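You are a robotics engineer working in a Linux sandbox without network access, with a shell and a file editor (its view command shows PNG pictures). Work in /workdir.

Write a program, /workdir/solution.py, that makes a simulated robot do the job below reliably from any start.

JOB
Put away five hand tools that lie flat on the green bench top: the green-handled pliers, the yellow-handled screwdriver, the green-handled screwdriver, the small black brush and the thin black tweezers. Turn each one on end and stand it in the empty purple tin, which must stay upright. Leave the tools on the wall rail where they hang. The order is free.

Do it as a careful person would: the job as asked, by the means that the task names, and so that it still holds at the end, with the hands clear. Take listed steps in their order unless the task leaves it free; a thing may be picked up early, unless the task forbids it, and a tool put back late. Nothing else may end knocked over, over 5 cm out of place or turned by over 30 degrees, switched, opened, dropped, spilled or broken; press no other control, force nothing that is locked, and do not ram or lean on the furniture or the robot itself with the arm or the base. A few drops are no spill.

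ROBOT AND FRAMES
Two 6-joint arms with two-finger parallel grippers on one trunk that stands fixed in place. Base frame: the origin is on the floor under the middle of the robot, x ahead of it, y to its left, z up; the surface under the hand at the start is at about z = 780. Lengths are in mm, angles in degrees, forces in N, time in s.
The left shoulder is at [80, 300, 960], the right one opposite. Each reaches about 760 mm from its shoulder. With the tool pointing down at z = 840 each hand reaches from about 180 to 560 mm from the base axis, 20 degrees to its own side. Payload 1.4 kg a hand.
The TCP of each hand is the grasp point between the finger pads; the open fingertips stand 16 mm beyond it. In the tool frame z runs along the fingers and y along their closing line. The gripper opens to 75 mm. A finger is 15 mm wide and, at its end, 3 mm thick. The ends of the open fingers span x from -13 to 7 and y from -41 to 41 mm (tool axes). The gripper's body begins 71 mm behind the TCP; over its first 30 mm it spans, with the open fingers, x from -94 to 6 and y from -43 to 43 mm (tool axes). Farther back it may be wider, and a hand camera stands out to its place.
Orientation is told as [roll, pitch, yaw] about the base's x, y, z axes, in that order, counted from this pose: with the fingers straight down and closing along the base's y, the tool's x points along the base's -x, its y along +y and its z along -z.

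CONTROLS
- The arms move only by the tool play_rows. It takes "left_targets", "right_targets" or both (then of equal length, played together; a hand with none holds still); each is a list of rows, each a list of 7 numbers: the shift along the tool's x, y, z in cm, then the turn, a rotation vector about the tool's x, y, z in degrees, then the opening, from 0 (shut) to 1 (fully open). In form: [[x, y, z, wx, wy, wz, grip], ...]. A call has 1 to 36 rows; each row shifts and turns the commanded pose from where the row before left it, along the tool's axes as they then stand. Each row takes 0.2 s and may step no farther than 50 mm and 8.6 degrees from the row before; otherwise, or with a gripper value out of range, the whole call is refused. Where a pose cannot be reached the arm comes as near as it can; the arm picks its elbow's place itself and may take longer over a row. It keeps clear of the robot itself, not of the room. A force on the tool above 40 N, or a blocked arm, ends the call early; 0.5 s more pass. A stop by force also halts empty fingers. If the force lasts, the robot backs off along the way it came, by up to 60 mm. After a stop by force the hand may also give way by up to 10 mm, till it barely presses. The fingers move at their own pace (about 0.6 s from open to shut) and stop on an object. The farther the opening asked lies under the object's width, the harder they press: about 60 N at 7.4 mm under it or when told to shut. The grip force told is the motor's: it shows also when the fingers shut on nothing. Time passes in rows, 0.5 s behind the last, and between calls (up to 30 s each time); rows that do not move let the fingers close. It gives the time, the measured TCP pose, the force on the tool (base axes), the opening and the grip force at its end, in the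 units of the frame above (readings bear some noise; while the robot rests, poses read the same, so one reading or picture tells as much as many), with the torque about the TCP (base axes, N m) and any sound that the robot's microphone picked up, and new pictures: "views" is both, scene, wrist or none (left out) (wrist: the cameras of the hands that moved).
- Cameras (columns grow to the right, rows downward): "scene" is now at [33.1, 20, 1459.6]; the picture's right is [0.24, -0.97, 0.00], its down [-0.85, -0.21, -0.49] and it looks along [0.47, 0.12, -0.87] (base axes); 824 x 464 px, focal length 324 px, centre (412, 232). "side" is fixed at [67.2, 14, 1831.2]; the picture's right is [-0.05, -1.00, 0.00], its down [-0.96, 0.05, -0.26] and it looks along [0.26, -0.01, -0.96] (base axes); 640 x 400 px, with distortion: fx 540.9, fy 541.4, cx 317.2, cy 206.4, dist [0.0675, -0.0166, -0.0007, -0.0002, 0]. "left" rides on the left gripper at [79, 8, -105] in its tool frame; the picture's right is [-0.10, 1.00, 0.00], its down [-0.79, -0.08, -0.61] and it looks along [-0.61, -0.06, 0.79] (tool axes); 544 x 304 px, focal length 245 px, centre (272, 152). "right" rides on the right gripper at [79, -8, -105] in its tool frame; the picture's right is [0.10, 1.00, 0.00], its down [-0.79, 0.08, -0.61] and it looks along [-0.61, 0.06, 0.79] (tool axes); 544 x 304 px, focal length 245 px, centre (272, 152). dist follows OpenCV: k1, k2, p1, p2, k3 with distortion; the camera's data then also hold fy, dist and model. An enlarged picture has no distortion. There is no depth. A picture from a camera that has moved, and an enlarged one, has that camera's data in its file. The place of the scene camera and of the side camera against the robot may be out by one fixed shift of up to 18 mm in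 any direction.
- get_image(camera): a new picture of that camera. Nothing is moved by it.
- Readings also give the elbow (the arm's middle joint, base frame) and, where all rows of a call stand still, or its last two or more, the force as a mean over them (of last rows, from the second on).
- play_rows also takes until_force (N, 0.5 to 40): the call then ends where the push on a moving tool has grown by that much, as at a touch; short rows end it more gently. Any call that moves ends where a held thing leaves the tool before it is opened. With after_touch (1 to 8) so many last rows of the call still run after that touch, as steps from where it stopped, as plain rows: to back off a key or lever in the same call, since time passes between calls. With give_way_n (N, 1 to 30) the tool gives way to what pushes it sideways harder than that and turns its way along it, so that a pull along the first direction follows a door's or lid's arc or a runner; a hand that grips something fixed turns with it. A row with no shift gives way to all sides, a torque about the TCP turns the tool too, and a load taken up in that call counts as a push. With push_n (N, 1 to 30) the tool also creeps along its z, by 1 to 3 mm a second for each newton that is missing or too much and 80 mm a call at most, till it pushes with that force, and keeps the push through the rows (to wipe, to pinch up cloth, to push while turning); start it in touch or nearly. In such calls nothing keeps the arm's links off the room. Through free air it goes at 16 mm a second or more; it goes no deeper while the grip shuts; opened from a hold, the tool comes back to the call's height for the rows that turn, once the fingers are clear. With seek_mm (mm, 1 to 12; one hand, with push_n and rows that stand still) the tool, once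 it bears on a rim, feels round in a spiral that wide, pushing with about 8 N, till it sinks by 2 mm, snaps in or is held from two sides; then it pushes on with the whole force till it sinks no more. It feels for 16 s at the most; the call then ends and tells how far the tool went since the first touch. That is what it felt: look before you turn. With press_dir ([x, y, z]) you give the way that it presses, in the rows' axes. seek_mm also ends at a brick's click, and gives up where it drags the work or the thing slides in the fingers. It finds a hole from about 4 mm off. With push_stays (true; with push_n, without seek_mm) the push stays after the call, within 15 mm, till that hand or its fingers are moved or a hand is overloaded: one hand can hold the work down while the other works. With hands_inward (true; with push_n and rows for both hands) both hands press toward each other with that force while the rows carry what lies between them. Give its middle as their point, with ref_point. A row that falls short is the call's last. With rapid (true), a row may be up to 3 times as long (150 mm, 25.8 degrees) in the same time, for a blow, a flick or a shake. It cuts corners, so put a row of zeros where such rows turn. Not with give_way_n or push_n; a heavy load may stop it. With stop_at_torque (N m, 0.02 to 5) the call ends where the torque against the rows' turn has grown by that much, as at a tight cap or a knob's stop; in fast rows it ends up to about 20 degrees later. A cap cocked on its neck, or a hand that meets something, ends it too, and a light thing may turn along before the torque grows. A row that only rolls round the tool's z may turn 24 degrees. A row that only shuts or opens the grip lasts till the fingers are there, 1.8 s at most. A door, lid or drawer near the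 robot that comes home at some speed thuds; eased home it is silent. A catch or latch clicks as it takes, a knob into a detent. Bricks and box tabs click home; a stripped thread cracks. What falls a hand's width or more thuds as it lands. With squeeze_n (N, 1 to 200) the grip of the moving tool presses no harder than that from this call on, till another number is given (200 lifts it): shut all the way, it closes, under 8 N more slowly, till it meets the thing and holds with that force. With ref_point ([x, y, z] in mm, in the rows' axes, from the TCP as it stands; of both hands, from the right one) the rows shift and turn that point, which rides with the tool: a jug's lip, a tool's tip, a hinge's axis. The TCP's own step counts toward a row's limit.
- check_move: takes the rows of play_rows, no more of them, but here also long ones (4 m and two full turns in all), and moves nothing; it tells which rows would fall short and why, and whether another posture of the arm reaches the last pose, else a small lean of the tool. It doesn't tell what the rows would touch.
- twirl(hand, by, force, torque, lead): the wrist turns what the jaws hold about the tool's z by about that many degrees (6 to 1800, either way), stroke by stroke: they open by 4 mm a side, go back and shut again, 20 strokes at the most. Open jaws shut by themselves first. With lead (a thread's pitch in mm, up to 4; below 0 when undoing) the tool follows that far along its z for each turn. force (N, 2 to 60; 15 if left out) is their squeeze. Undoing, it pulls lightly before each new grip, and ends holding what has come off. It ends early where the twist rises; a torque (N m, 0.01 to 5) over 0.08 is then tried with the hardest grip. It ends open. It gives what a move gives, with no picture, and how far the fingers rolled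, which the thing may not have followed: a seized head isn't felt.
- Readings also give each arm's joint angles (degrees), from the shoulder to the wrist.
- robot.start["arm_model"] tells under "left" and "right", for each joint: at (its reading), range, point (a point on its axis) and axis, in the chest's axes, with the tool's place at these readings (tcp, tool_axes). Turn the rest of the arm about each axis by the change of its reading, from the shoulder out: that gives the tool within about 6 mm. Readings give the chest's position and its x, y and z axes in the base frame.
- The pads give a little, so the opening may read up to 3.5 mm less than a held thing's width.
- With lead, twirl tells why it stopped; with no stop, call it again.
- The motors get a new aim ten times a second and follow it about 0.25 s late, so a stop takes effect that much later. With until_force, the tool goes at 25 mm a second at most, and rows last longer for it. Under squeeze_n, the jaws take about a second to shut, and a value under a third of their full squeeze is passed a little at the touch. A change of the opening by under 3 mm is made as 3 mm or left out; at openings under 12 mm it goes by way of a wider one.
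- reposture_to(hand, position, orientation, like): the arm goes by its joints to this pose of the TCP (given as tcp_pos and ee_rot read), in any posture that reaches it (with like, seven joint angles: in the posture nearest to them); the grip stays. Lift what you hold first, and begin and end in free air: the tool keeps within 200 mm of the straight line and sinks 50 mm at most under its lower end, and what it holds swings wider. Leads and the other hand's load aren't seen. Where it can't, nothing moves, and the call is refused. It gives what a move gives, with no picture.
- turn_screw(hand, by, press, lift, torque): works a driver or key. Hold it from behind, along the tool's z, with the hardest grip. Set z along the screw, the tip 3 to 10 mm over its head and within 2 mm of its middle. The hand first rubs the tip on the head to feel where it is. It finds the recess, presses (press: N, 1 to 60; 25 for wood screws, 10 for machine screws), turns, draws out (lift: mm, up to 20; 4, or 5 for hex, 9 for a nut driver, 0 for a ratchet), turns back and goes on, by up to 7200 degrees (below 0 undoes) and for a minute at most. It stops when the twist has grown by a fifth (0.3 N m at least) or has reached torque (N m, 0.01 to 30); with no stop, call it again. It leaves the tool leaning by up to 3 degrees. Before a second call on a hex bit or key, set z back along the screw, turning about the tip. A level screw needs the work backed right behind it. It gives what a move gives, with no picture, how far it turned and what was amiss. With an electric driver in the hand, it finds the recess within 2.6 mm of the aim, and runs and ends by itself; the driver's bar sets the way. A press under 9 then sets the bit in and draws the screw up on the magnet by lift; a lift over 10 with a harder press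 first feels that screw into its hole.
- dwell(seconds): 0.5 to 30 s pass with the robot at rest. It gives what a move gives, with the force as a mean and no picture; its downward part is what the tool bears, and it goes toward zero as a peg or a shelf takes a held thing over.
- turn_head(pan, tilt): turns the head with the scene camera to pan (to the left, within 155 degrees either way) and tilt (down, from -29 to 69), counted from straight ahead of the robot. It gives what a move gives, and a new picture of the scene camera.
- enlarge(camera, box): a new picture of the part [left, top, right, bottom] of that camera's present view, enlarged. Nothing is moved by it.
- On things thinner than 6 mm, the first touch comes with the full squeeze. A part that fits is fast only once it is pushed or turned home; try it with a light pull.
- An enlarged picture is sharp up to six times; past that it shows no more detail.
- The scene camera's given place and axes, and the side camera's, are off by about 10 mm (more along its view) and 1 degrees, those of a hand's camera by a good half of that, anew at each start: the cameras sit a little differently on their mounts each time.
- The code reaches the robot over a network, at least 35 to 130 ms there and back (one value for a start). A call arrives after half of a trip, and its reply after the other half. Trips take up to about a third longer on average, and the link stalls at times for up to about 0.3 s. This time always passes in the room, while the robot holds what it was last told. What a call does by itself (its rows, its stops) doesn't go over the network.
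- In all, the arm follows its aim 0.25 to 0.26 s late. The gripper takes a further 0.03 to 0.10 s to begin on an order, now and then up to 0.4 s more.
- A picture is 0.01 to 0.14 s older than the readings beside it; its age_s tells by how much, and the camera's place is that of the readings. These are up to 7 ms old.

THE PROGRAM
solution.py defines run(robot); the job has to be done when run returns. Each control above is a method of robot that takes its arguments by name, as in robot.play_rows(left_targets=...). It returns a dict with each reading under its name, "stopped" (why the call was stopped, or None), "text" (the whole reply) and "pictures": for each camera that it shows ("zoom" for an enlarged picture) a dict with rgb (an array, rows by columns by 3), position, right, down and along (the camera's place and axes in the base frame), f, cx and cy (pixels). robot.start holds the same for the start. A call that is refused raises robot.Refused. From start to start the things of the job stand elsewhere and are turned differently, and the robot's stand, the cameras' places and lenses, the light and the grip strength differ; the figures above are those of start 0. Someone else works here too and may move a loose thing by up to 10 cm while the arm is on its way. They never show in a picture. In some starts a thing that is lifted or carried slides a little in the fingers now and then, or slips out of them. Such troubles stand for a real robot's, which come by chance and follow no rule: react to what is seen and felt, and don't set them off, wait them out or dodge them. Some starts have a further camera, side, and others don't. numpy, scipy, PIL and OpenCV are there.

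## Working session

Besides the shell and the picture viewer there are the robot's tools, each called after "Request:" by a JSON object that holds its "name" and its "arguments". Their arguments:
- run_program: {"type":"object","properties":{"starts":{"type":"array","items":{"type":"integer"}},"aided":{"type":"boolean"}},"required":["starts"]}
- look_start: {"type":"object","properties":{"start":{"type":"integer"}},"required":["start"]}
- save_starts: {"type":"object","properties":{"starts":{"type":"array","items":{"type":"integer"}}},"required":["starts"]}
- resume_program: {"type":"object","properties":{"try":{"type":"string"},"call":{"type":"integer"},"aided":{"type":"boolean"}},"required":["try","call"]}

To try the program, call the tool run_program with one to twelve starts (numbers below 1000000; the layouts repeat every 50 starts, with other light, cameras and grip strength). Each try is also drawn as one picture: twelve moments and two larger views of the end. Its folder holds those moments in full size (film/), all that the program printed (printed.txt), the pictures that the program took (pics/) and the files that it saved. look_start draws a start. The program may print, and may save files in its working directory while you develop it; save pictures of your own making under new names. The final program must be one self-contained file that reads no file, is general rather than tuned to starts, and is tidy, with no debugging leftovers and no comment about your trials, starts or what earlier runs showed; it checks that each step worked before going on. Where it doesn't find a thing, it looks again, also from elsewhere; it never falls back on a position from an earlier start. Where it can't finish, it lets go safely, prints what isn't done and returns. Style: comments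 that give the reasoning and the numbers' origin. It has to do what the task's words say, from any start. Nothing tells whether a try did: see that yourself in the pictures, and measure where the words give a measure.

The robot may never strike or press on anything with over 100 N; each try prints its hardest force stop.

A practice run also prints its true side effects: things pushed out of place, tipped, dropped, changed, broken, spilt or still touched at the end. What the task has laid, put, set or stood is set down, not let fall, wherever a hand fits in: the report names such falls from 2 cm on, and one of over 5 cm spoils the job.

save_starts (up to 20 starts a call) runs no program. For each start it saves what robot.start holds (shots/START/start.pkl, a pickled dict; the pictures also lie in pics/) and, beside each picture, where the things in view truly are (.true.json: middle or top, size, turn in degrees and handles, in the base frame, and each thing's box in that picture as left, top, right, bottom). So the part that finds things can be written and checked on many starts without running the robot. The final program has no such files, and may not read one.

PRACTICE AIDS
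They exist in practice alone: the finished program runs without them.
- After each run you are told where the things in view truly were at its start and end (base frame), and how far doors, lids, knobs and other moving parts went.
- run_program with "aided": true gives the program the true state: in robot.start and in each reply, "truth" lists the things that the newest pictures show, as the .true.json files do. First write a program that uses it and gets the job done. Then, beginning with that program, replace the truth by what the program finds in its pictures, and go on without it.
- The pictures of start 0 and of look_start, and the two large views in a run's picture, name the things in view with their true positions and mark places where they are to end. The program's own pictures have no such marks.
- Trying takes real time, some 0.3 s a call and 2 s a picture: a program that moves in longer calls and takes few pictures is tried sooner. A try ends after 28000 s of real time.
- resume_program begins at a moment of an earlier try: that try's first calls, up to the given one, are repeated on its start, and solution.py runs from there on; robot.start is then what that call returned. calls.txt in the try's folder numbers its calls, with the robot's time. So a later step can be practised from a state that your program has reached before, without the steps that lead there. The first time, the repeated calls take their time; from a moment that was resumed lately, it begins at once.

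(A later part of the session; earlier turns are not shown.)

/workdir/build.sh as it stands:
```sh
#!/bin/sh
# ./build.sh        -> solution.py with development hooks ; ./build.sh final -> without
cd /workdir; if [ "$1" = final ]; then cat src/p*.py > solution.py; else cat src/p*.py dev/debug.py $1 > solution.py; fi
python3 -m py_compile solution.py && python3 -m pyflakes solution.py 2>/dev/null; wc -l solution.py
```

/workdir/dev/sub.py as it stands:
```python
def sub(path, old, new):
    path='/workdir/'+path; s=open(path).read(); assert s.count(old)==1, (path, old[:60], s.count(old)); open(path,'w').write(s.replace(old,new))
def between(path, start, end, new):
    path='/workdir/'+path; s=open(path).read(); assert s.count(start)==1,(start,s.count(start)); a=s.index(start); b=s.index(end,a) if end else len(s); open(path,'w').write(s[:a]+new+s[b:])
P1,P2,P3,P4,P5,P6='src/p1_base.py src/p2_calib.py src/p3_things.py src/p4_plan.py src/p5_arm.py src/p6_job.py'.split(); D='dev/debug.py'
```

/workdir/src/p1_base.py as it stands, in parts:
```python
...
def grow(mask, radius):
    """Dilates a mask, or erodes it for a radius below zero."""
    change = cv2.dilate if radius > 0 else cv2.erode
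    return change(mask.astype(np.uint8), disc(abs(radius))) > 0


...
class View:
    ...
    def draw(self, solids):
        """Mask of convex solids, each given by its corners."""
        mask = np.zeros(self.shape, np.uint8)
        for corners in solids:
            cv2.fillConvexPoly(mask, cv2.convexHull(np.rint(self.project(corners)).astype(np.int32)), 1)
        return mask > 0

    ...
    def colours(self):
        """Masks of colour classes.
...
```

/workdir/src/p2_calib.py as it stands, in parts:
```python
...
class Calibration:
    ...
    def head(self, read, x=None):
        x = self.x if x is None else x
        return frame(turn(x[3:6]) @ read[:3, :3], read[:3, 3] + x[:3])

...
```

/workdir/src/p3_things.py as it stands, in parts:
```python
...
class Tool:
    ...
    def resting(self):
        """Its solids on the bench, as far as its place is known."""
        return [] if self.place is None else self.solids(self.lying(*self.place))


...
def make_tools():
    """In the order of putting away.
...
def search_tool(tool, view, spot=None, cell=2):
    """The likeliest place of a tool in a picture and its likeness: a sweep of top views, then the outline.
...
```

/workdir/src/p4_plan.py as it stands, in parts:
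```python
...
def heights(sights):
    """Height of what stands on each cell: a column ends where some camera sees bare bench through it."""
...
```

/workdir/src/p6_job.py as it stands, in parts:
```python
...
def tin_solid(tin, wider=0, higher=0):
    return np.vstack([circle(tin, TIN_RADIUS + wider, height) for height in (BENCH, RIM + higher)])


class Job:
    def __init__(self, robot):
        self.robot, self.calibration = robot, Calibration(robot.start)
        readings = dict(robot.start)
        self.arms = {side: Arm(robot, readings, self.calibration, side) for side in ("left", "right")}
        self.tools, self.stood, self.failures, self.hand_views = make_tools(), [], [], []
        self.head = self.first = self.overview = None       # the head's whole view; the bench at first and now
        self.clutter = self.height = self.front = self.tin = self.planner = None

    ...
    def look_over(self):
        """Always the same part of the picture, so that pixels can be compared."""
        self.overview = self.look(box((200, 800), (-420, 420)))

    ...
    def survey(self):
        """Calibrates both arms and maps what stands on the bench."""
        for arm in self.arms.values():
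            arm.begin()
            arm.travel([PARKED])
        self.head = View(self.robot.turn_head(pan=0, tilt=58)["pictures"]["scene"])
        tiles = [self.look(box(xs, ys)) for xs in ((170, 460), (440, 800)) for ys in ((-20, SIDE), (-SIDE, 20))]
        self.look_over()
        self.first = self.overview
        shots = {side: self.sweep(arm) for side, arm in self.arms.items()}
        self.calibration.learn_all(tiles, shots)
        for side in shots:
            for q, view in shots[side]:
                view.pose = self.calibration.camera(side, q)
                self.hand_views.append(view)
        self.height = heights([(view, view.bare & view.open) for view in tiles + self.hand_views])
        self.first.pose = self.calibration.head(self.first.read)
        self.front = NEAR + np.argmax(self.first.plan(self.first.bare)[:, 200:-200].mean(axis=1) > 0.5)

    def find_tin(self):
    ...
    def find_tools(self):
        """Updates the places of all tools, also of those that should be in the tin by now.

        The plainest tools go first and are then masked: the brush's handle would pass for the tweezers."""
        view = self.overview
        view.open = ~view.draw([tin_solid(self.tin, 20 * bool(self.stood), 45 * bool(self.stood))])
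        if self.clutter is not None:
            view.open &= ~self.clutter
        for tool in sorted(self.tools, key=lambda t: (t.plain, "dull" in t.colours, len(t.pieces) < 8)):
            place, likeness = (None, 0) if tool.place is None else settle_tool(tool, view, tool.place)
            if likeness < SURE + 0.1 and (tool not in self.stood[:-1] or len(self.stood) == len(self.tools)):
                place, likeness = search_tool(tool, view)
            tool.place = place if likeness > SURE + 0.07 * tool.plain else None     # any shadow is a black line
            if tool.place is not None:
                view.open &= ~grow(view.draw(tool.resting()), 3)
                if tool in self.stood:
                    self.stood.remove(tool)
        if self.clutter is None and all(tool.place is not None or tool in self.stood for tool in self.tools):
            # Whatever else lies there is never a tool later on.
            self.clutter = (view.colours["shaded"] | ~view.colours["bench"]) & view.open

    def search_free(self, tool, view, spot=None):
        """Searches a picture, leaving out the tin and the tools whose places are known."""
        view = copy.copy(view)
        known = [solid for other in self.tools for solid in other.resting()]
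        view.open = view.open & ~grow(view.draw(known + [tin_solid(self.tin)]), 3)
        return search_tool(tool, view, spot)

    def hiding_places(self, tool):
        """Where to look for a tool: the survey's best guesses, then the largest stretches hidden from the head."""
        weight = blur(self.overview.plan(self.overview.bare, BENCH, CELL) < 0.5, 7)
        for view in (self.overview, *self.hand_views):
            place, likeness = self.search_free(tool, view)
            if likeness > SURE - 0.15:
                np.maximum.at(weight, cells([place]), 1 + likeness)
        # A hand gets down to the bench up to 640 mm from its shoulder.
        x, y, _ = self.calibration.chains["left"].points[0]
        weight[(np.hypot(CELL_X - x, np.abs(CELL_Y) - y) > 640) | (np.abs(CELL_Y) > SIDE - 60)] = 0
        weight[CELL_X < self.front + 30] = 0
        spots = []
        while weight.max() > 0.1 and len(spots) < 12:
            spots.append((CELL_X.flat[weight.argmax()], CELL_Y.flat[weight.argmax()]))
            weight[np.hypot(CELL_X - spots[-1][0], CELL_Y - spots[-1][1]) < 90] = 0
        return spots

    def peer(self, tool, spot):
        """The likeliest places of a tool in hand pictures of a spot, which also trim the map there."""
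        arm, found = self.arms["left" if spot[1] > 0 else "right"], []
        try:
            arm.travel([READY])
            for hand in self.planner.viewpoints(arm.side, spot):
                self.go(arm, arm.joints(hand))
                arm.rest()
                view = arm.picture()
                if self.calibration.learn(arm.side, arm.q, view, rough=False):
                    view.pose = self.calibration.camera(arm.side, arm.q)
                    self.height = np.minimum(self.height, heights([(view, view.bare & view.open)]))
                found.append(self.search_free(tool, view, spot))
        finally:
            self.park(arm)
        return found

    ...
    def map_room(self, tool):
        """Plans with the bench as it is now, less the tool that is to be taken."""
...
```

```bash
cd /workdir; cp -r src src_024; cd dev; cat > e25.py <<'EOF'
from sub import *
sub(P6, '''        if self.clutter is None and all(tool.place is not None or tool in self.stood for tool in self.tools):
            # Whatever else lies there is never a tool later on.
            self.clutter = (view.colours["shaded"] | ~view.colours["bench"]) & view.open

    def search_free(self, tool, view, spot=None):
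        """Searches a picture, leaving out the tin and the tools whose places are known."""
        view = copy.copy(view)
        known = [solid for other in self.tools for solid in other.resting()]
        view.open = view.open & ~grow(view.draw(known + [tin_solid(self.tin)]), 3)
        return search_tool(tool, view, spot)
''', '''        if self.clutter is None:
            # What else lies there at first is left out from now on, and the survey keeps only what is unexplained.
            self.clutter = (view.colours["shaded"] | ~view.colours["bench"]) & view.open
            self.survey_views = [self.unexplained(earlier) for earlier in self.survey_views]

    def unexplained(self, view):
        """A picture less the tin and the tools whose places are known."""
        view = copy.copy(view)
        known = [solid for tool in self.tools for solid in tool.resting()]
        view.open = view.open & ~grow(view.draw(known + [tin_solid(self.tin)]), 3)
        return view
''')
sub(P6, '''        for view in (self.overview, *self.hand_views):
            place, likeness = self.search_free(tool, view)
''', '''        for view in (self.overview, *self.survey_views):
            place, likeness = search_tool(tool, self.unexplained(view))
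''')
sub(P6, "found.append(self.search_free(tool, view, spot))", "found.append(search_tool(tool, self.unexplained(view), spot))")
sub(P6, "self.tools, self.stood, self.failures, self.hand_views = make_tools(), [], [], []", "self.tools, self.stood, self.failures, self.survey_views = make_tools(), [], [], []")
sub(P6, '''                self.hand_views.append(view)
        self.height = heights([(view, view.bare & view.open) for view in tiles + self.hand_views])
        self.first.pose = self.calibration.head(self.first.read)
''', '''                self.survey_views.append(view)
        self.height = heights([(view, view.bare & view.open) for view in tiles + self.survey_views])
        self.first.pose = self.calibration.head(self.first.read)
        self.survey_views.append(self.first)
''')
EOF
python3 e25.py; cd ..
cat > dev/peer_all.py <<'EOF'


# ---- dev: false positives of the hands' search; the true tweezers are masked out
def _work(j):
    j.survey(); j.look_over(); j.find_tin(); j.find_tools()
    T = j.tools[1]; true = T.place
    if true is None: print('no tweezers'); return
    ghost = make_tools()[1]; ghost.place = true; j.tools.append(ghost); T.place = None
    j.map_room(T)
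    spots = j.hiding_places(T) + [(448, -336), (620, -115), (560, -250)]
    for spot in spots:
        try: found = sorted(j.peer(T, spot), key=lambda f: -f[1])
        except Trouble as e: print(np.round(spot), 'T', e); continue
        pairs = [round((one + other) / 2, 2) for (a, one), (b, other) in itertools.combinations(found, 2) if np.hypot(*(a - b)[:2]) < 12]
        print(np.round(spot), [round(f[1], 2) for f in found], pairs, np.round(found[0][0]) if found else '')
Job.work = _work
EOF
./build.sh dev/peer_all.py
```

```text
1785 solution.py
```

Request:
{"name": "run_program", "arguments": {"starts": [1,6]}}

```text
start 1: the program ran to its end; ended at 542 s after 222 calls; force stops 0; side effects: none; picture: runs/025_start1/film.png
truly, at the start (base frame, mm): flat pliers middle [442.0, -187.0, 785.0], turned -180.0 degrees; tool tin middle [531.0, 97.0, 837.0], turned 165.0 degrees; anti-static brush middle [305.0, 60.0, 786.0], turned 29.0 degrees; cross-head screwdriver middle [400.0, -24.0, 789.0], turned -180.0 degrees; cross-head screwdriver middle [380.0, -204.0, 789.0], turned -180.0 degrees; tweezers middle [587.0, 277.0, 784.0], turned -117.0 degrees; supply board middle [380.0, 350.0, 789.0], turned -100.0 degrees; foam swab middle [464.0, 248.0, 784.0], turned -80.0 degrees; flat pliers moving half middle [413.0, -198.0, 785.0], turned to 0.0 degrees (shut 0.0, open 25.0); hot air hose middle [522.0, -310.0, 795.0]; suspect fuse middle [321.0, 185.0, 785.0], turned -70.0 degrees; splicer battery middle [530.0, 400.0, 826.0], turned -90.0 degrees; spare driver direction slider middle [445.0, -471.0, 808.0], slid to 0.0 (shut 0.0, open 14.0); label tape middle [580.0, -270.0, 789.0], turned 180.0 degrees; tweezers sprung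 leg middle [591.0, 275.0, 784.0], turned to -0.0 degrees (shut 0.0, open 4.0); spare driver chuck middle [311.0, -495.0, 808.0], turned to -0.0 degrees (shut 0.0, open 360.0)
truly, at the end (base frame, mm): flat pliers middle [442.0, -187.0, 785.0], turned -180.0 degrees; tool tin middle [531.0, 97.0, 837.0], turned 165.0 degrees; anti-static brush middle [305.0, 60.0, 786.0], turned 29.0 degrees; cross-head screwdriver middle [400.0, -24.0, 789.0], turned -180.0 degrees; cross-head screwdriver middle [380.0, -204.0, 789.0], turned -180.0 degrees; tweezers middle [587.0, 277.0, 784.0], turned -117.0 degrees; spare driver chuck middle [311.0, -495.0, 808.0], turned to -0.0 degrees (shut 0.0, open 360.0); spare driver trigger middle [385.0, -546.0, 808.0], slid to -0.0 (shut 0.0, open 6.0); spare cordless driver middle [398.0, -556.0, 808.0], turned 177.0 degrees; rubber foot middle [300.0, -685.0, 789.0], turned -80.0 degrees; red test probe middle [300.0, 654.0, 785.0], turned -90.0 degrees; rubber foot middle [305.0, -711.0, 789.0], turned -80.0 degrees; black test probe middle [330.0, 654.0, 785.0], turned -90.0 degrees; spare driver direction slider middle [445.0, -471.0, 808.0], slid to 0.0 (shut 0.0, open 14.0); microscope power key middle [600.0, 641.0, 1009.0], slid to -0.0 (shut 0.0, open 3.0); clear parts tub middle [352.0, -744.0, 810.0], turned -80.0 degrees
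truly, parts that move: flat pliers moving half turns from 0 (shut) to 25 (open) degrees: 0 at the start, 0 to 0 on the way, 0 at the end; spare driver direction slider slides from 0 (shut) to 14 (open) mm: 0 at the start, 0 to 0 on the way, 0 at the end; tweezers sprung leg turns from 0 (shut) to 4 (open) degrees: -0 at the start, -0 to -0 on the way, -0 at the end; spare driver chuck turns from 0 (shut) to 360 (open) degrees: -0 at the start, -0 to -0 on the way, -0 at the end; spare driver trigger slides from 0 (shut) to 6 (open) mm: -0 at the start, -0 to -0 on the way, -0 at the end; hot air station power switch turns from -7 (shut) to 7 (open) degrees: -7 at the start, -7 to -7 on the way, -7 at the end; hot air station heat dial turns from 0 (shut) to 120 (open) degrees: 0 at the start, 0 to 0 on the way, 0 at the end; microscope power key slides from 0 (shut) to 3 (open) mm: -0 at the start, -0 to -0 on the way, -0 at the end
[412 328] [np.float64(0.58), np.float64(0.53), np.float64(0.45)] [np.float64(0.56)] [419. 342. 256.]
[ 688 -420] [np.float64(0.52), np.float64(0.42), np.float64(0.32)] [] [ 723. -287.   -1.]
[624 100] [np.float64(0.58), np.float64(0.47), np.float64(0.45)] [] [681. -14. 203.]
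[564 404] [np.float64(0.63), np.float64(0.56), np.float64(0.5)] [] [504. 401.  86.]
[ 632 -172] [np.float64(0.54), np.float64(0.43), np.float64(0.42)] [] [ 742. -115.  201.]
[532  88] [np.float64(0.54), np.float64(0.33), np.float64(0.21)] [] [404.  46. 271.]
[ 572 -280] [np.float64(0.65), np.float64(0.55), np.float64(0.44)] [] [ 663. -284.  358.]
[656 -68] [np.float64(0.64), np.float64(0.58), np.float64(0.46)] [np.float64(0.61)] [699. -78.  21.]
[ 544 -192] [np.float64(0.5), np.float64(0.34), np.float64(0.33)] [] [ 521. -279.  360.]
[ 596 -416] [np.float64(0.76), np.float64(0.44), np.float64(0.4)] [] [ 669. -283.  359.]
[ 388 -192] [np.float64(0.68), np.float64(0.62), np.float64(0.57)] [] [ 405. -220.   83.]
[ 456 -252] [np.float64(0.73), np.float64(0.73), np.float64(0.68)] [np.float64(0.7)] [ 404. -222.  261.]
[ 448 -336] [np.float64(0.54), np.float64(0.46), np.float64(0.44)] [] [ 403. -221.   82.]
[ 620 -115] [np.float64(0.58), np.float64(0.55), np.float64(0.32)] [] [700. -81.  21.]
[ 560 -250] [np.float64(0.58), np.float64(0.4), np.float64(0.24)] [] [ 517. -181.  213.]
Not done: pliers not in the tin.
Not done: tweezers not in the tin.
Not done: brush not in the tin.
Not done: green-handled screwdriver not in the tin.
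Not done: yellow-handled screwdriver not in the tin.
Not done: tweezers not in the tin.
 | t 542 calls 222 cpu 116

start 6: the program ran to its end; ended at 571 s after 225 calls; force stops 0; side effects: none; picture: runs/025_start6/film.png
truly, at the start (base frame, mm): flat pliers middle [392.0, -287.0, 785.0], turned -180.0 degrees; tool tin middle [458.0, -32.0, 837.0], turned 89.0 degrees; anti-static brush middle [260.0, 35.0, 786.0], turned -7.0 degrees; cross-head screwdriver middle [350.0, -124.0, 789.0], turned -180.0 degrees; cross-head screwdriver middle [330.0, -304.0, 789.0], turned -180.0 degrees; tweezers middle [412.0, 58.0, 784.0], turned 2.0 degrees; splicer battery middle [480.0, 300.0, 826.0], turned -90.0 degrees; flat pliers moving half middle [363.0, -298.0, 785.0], turned to 0.0 degrees (shut 0.0, open 25.0); supply board middle [330.0, 250.0, 789.0], turned -100.0 degrees; hot air hose middle [472.0, -410.0, 795.0]; cooling fan module middle [380.0, 425.0, 794.0], turned -150.0 degrees; cooling fan rotor middle [390.0, 430.0, 796.0], turned to -0.0 degrees (shut 0.0, open 360.0); label tape middle [530.0, -370.0, 789.0], turned 180.0 degrees; hot air wand middle [585.0, -252.0, 834.0], turned 20.0 degrees; foam swab middle [414.0, 148.0, 784.0], turned -80.0 degrees; wand stand middle [578.0, -254.0, 812.0], turned 20.0 degrees
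truly, at the end (base frame, mm): flat pliers middle [392.0, -287.0, 785.0], turned -180.0 degrees; tool tin middle [458.0, -32.0, 837.0], turned 89.0 degrees; anti-static brush middle [260.0, 35.0, 786.0], turned -7.0 degrees; cross-head screwdriver middle [350.0, -124.0, 789.0], turned -180.0 degrees; cross-head screwdriver middle [330.0, -304.0, 789.0], turned -180.0 degrees; tweezers middle [412.0, 58.0, 784.0], turned 2.0 degrees; spare driver chuck middle [261.0, -595.0, 808.0], turned to -0.0 degrees (shut 0.0, open 360.0); spare driver trigger middle [335.0, -646.0, 808.0], slid to -0.0 (shut 0.0, open 6.0); chassis board screw middle [379.0, 644.0, 822.0], slid to 0.0 (shut 0.0, open 5.0); spare cordless driver middle [348.0, -656.0, 808.0], turned 177.0 degrees; spare driver direction slider middle [395.0, -571.0, 808.0], slid to 0.0 (shut 0.0, open 14.0); black test probe middle [280.0, 554.0, 785.0], turned -90.0 degrees; red test probe middle [250.0, 554.0, 785.0], turned -90.0 degrees; open splicer chassis middle [420.0, 710.0, 813.0], turned -82.0 degrees; cooling fan rotor middle [390.0, 430.0, 796.0], turned to -0.0 degrees (shut 0.0, open 360.0); cooling fan module middle [380.0, 425.0, 794.0], turned -150.0 degrees
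truly, parts that move: flat pliers moving half turns from 0 (shut) to 25 (open) degrees: 0 at the start, 0 to 0 on the way, 0 at the end; cooling fan rotor turns from 0 (shut) to 360 (open) degrees: -0 at the start, -0 to -0 on the way, -0 at the end; spare driver direction slider slides from 0 (shut) to 14 (open) mm: 0 at the start, 0 to 0 on the way, 0 at the end; chassis board screw slides from 0 (shut) to 5 (open) mm: 0 at the start, 0 to 5 on the way, 0 at the end; spare driver chuck turns from 0 (shut) to 360 (open) degrees: -0 at the start, -0 to -0 on the way, -0 at the end; spare driver trigger slides from 0 (shut) to 6 (open) mm: -0 at the start, -0 to -0 on the way, -0 at the end; tweezers sprung leg turns from 0 (shut) to 4 (open) degrees: -0 at the start, -0 to -0 on the way, -0 at the end; hot air station power switch turns from -7 (shut) to 7 (open) degrees: -7 at the start, -7 to -7 on the way, -7 at the end
[ 624 -104] [np.float64(0.58), np.float64(0.52), np.float64(0.48)] [] [ 620. -108.   21.]
[444 304] [np.float64(0.63), np.float64(0.61), np.float64(0.51)] [np.float64(0.57)] [360. 228.  80.]
[ 256 -372] [np.float64(0.7), np.float64(0.62), np.float64(0.58)] [np.float64(0.6)] [ 321. -328.  263.]
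[508 -52] [np.float64(0.6), np.float64(0.58), np.float64(0.4)] [] [ 618. -111.   25.]
[ 576 -276] [np.float64(0.6), np.float64(0.46), np.float64(0.42)] [] [ 645. -181.   21.]
[392 420] [np.float64(0.46), np.float64(0.34), np.float64(0.2)] [] [471. 304. 268.]
[696 348] [np.float64(0.38), np.float64(0.33), np.float64(0.31)] [np.float64(0.32)] [768. 437. 360.]
[328 244] [np.float64(0.42), np.float64(0.4), np.float64(0.34)] [] [314. 252.  11.]
[628 -12] [np.float64(0.5), np.float64(0.38), np.float64(0.36)] [] [673. -55. 424.]
[532 324] [np.float64(0.6), np.float64(0.58), np.float64(0.52)] [] [443. 270.  89.]
[620 420] [np.float64(0.4), np.float64(0.39), np.float64(0.35)] [] [529. 379. 181.]
[ 516 -376] [np.float64(0.75), np.float64(0.68), np.float64(0.68)] [np.float64(0.72), np.float64(0.71), np.float64(0.68)] [ 612. -383.  358.]
[ 448 -336] [np.float64(0.71), np.float64(0.69), np.float64(0.51)] [] [ 322. -334.   85.]
[ 620 -115] [np.float64(0.5), np.float64(0.44), np.float64(0.3)] [] [670. -67.  64.]
[ 560 -250] [np.float64(0.59), np.float64(0.57), np.float64(0.4)] [] [ 532. -312.  379.]
Not done: pliers not in the tin.
Not done: tweezers not in the tin.
Not done: brush not in the tin.
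Not done: green-handled screwdriver not in the tin.
Not done: yellow-handled screwdriver not in the tin.
Not done: tweezers not in the tin.
 | t 571 calls 225 cpu 117
```

```bash
cd /workdir; cat dev/mont.py | head -20; grep -n "search tweezers" runs/025_start6/log.txt | grep -v None | awk '{print NR, $0}' | sed -n '34,39p'; ls runs/025_start6/*peer* | sed -n '34,36p'; ls runs/025_start1/*peer* | sed -n '34,36p'
python3 - <<'EOF'
import cv2,glob,numpy as np
a=sorted(glob.glob('/workdir/runs/025_start6/*peer*'))[33:36]; b=sorted(glob.glob('/workdir/runs/025_start1/*peer*'))[33:36]
cv2.imwrite('/workdir/v/a.png',np.vstack([np.hstack([cv2.imread(f) for f in x]) for x in (a,b)]))
EOF
```

```text
import sys,cv2,numpy as np
def mont(ims,cols,scale=1.0):
    ims=[cv2.resize(i,None,fx=scale,fy=scale,interpolation=cv2.INTER_AREA if scale<1 else cv2.INTER_CUBIC) if scale!=1 else i for i in ims]
    h=max(i.shape[0] for i in ims);w=max(i.shape[1] for i in ims)
    rows=(len(ims)+cols-1)//cols
    o=np.zeros((rows*h,cols*w,3),np.uint8)
    for k,i in enumerate(ims):
        if i.ndim==2: i=cv2.cvtColor(i,cv2.COLOR_GRAY2BGR)
        o[k//cols*h:k//cols*h+i.shape[0],k%cols*w:k%cols*w+i.shape[1]]=i
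    return o
if __name__=='__main__':
    out,cols,scale=sys.argv[1],int(sys.argv[2]),float(sys.argv[3])
    ims=[]
    for f in sys.argv[4:]:
        i=cv2.imread(f); cv2.putText(i,f.split('/')[-1][:-4],(3,14),0,0.5,(0,255,255),1); ims.append(i)
    cv2.imwrite(out,mont(ims,cols,scale))
34 63:  452 c178   search tweezers [ 612. -383.  358.] 0.75 (np.int64(516), np.int64(-376))
35 64:  457 c181   search tweezers [ 616.  -384.5   -2.7] 0.68 (np.int64(516), np.int64(-376))
36 65:  461 c184   search tweezers [ 605.  -384.6  177.1] 0.68 (np.int64(516), np.int64(-376))
37 66:  478 c190   search tweezers [ 349.9 -319.9   83.3] 0.69 (448, -336)
38 67:  482 c193   search tweezers [ 399.2 -402.1  291.6] 0.51 (448, -336)
39 68:  487 c196   search tweezers [ 322.5 -334.    84.5] 0.71 (448, -336)
runs/025_start6/d35_peer.jpg
runs/025_start6/d36_peer.jpg
runs/025_start6/d37_peer.jpg
runs/025_start1/d35_peer.jpg
runs/025_start1/d36_peer.jpg
runs/025_start1/d37_peer.jpg
```

View /workdir/v/a.png

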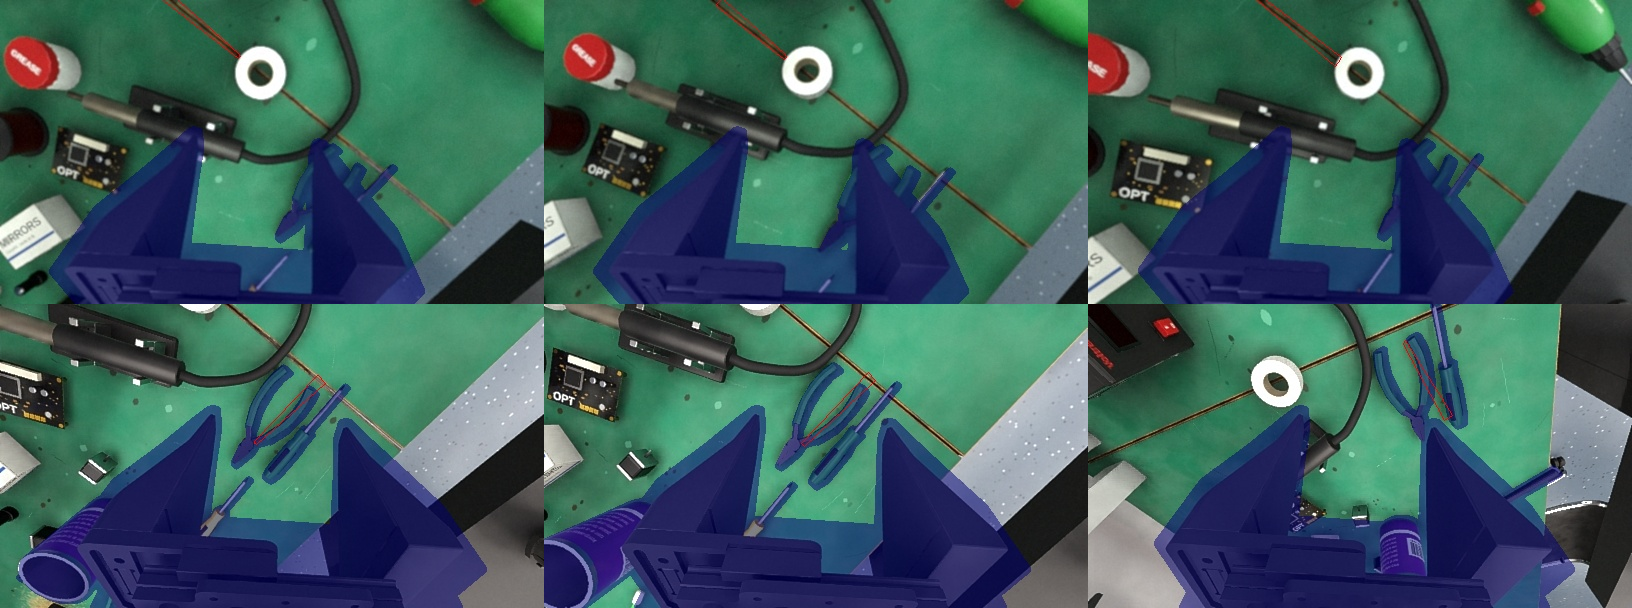

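```bash
cd /workdir; for d in runs/024_*; do echo $d; grep "search tweezers" $d/log.txt | grep -v None | cut -c1-70; done; grep -n "SURE" src/*.py
```

```text
runs/024_start126
  186 c86   search tweezers [533.3 272.1 265.6] 0.81 (np.int64(532), n
  191 c89   search tweezers [531.6 272.9 267. ] 0.80 (np.int64(532), n
  196 c92   search tweezers [532.7 273.1 265.2] 0.81 (np.int64(532), n
runs/024_start26
  181 c82   search tweezers [531.4 272.  266. ] 0.79 (np.int64(532), n
  186 c85   search tweezers [531.6 272.  266.2] 0.83 (np.int64(532), n
  191 c88   search tweezers [530.7 272.  265.7] 0.82 (np.int64(532), n
runs/024_start70
  174 c85   search tweezers [568.1 248.  277.4] 0.69 (np.int64(564), n
  184 c88   search tweezers [567.8 252.   93.2] 0.98 (np.int64(564), n
  194 c91   search tweezers [566.4 250.   92.8] 0.98 (np.int64(564), n
runs/024_start76
  179 c84   search tweezers [531.4 272.  265.5] 0.82 (np.int64(528), n
  184 c87   search tweezers [531.5 270.  266.3] 0.82 (np.int64(528), n
  192 c90   search tweezers [530.9 270.2 265.4] 0.81 (np.int64(528), n
src/p6_job.py:6:SURE = 0.7      # likeness from which a tool counts as found; hose, seam and boards stay under it
src/p6_job.py:96:            if likeness < SURE + 0.1 and (tool not in self.stood[:-1] or len(self.stood) == len(self.tools)):
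src/p6_job.py:98:            tool.place = place if likeness > SURE + 0.07 * tool.plain else None     # any shadow is a black line
src/p6_job.py:120:            if likeness > SURE - 0.15:
src/p6_job.py:157:                    if (one + other) / 2 > SURE and np.hypot(*(a - b)[:2]) < 12:
src/p6_job.py:160:                if not found or found[0][1] < SURE - 0.1:
src/p6_job.py:211:        if likeness < SURE - 0.2 or moved:
```

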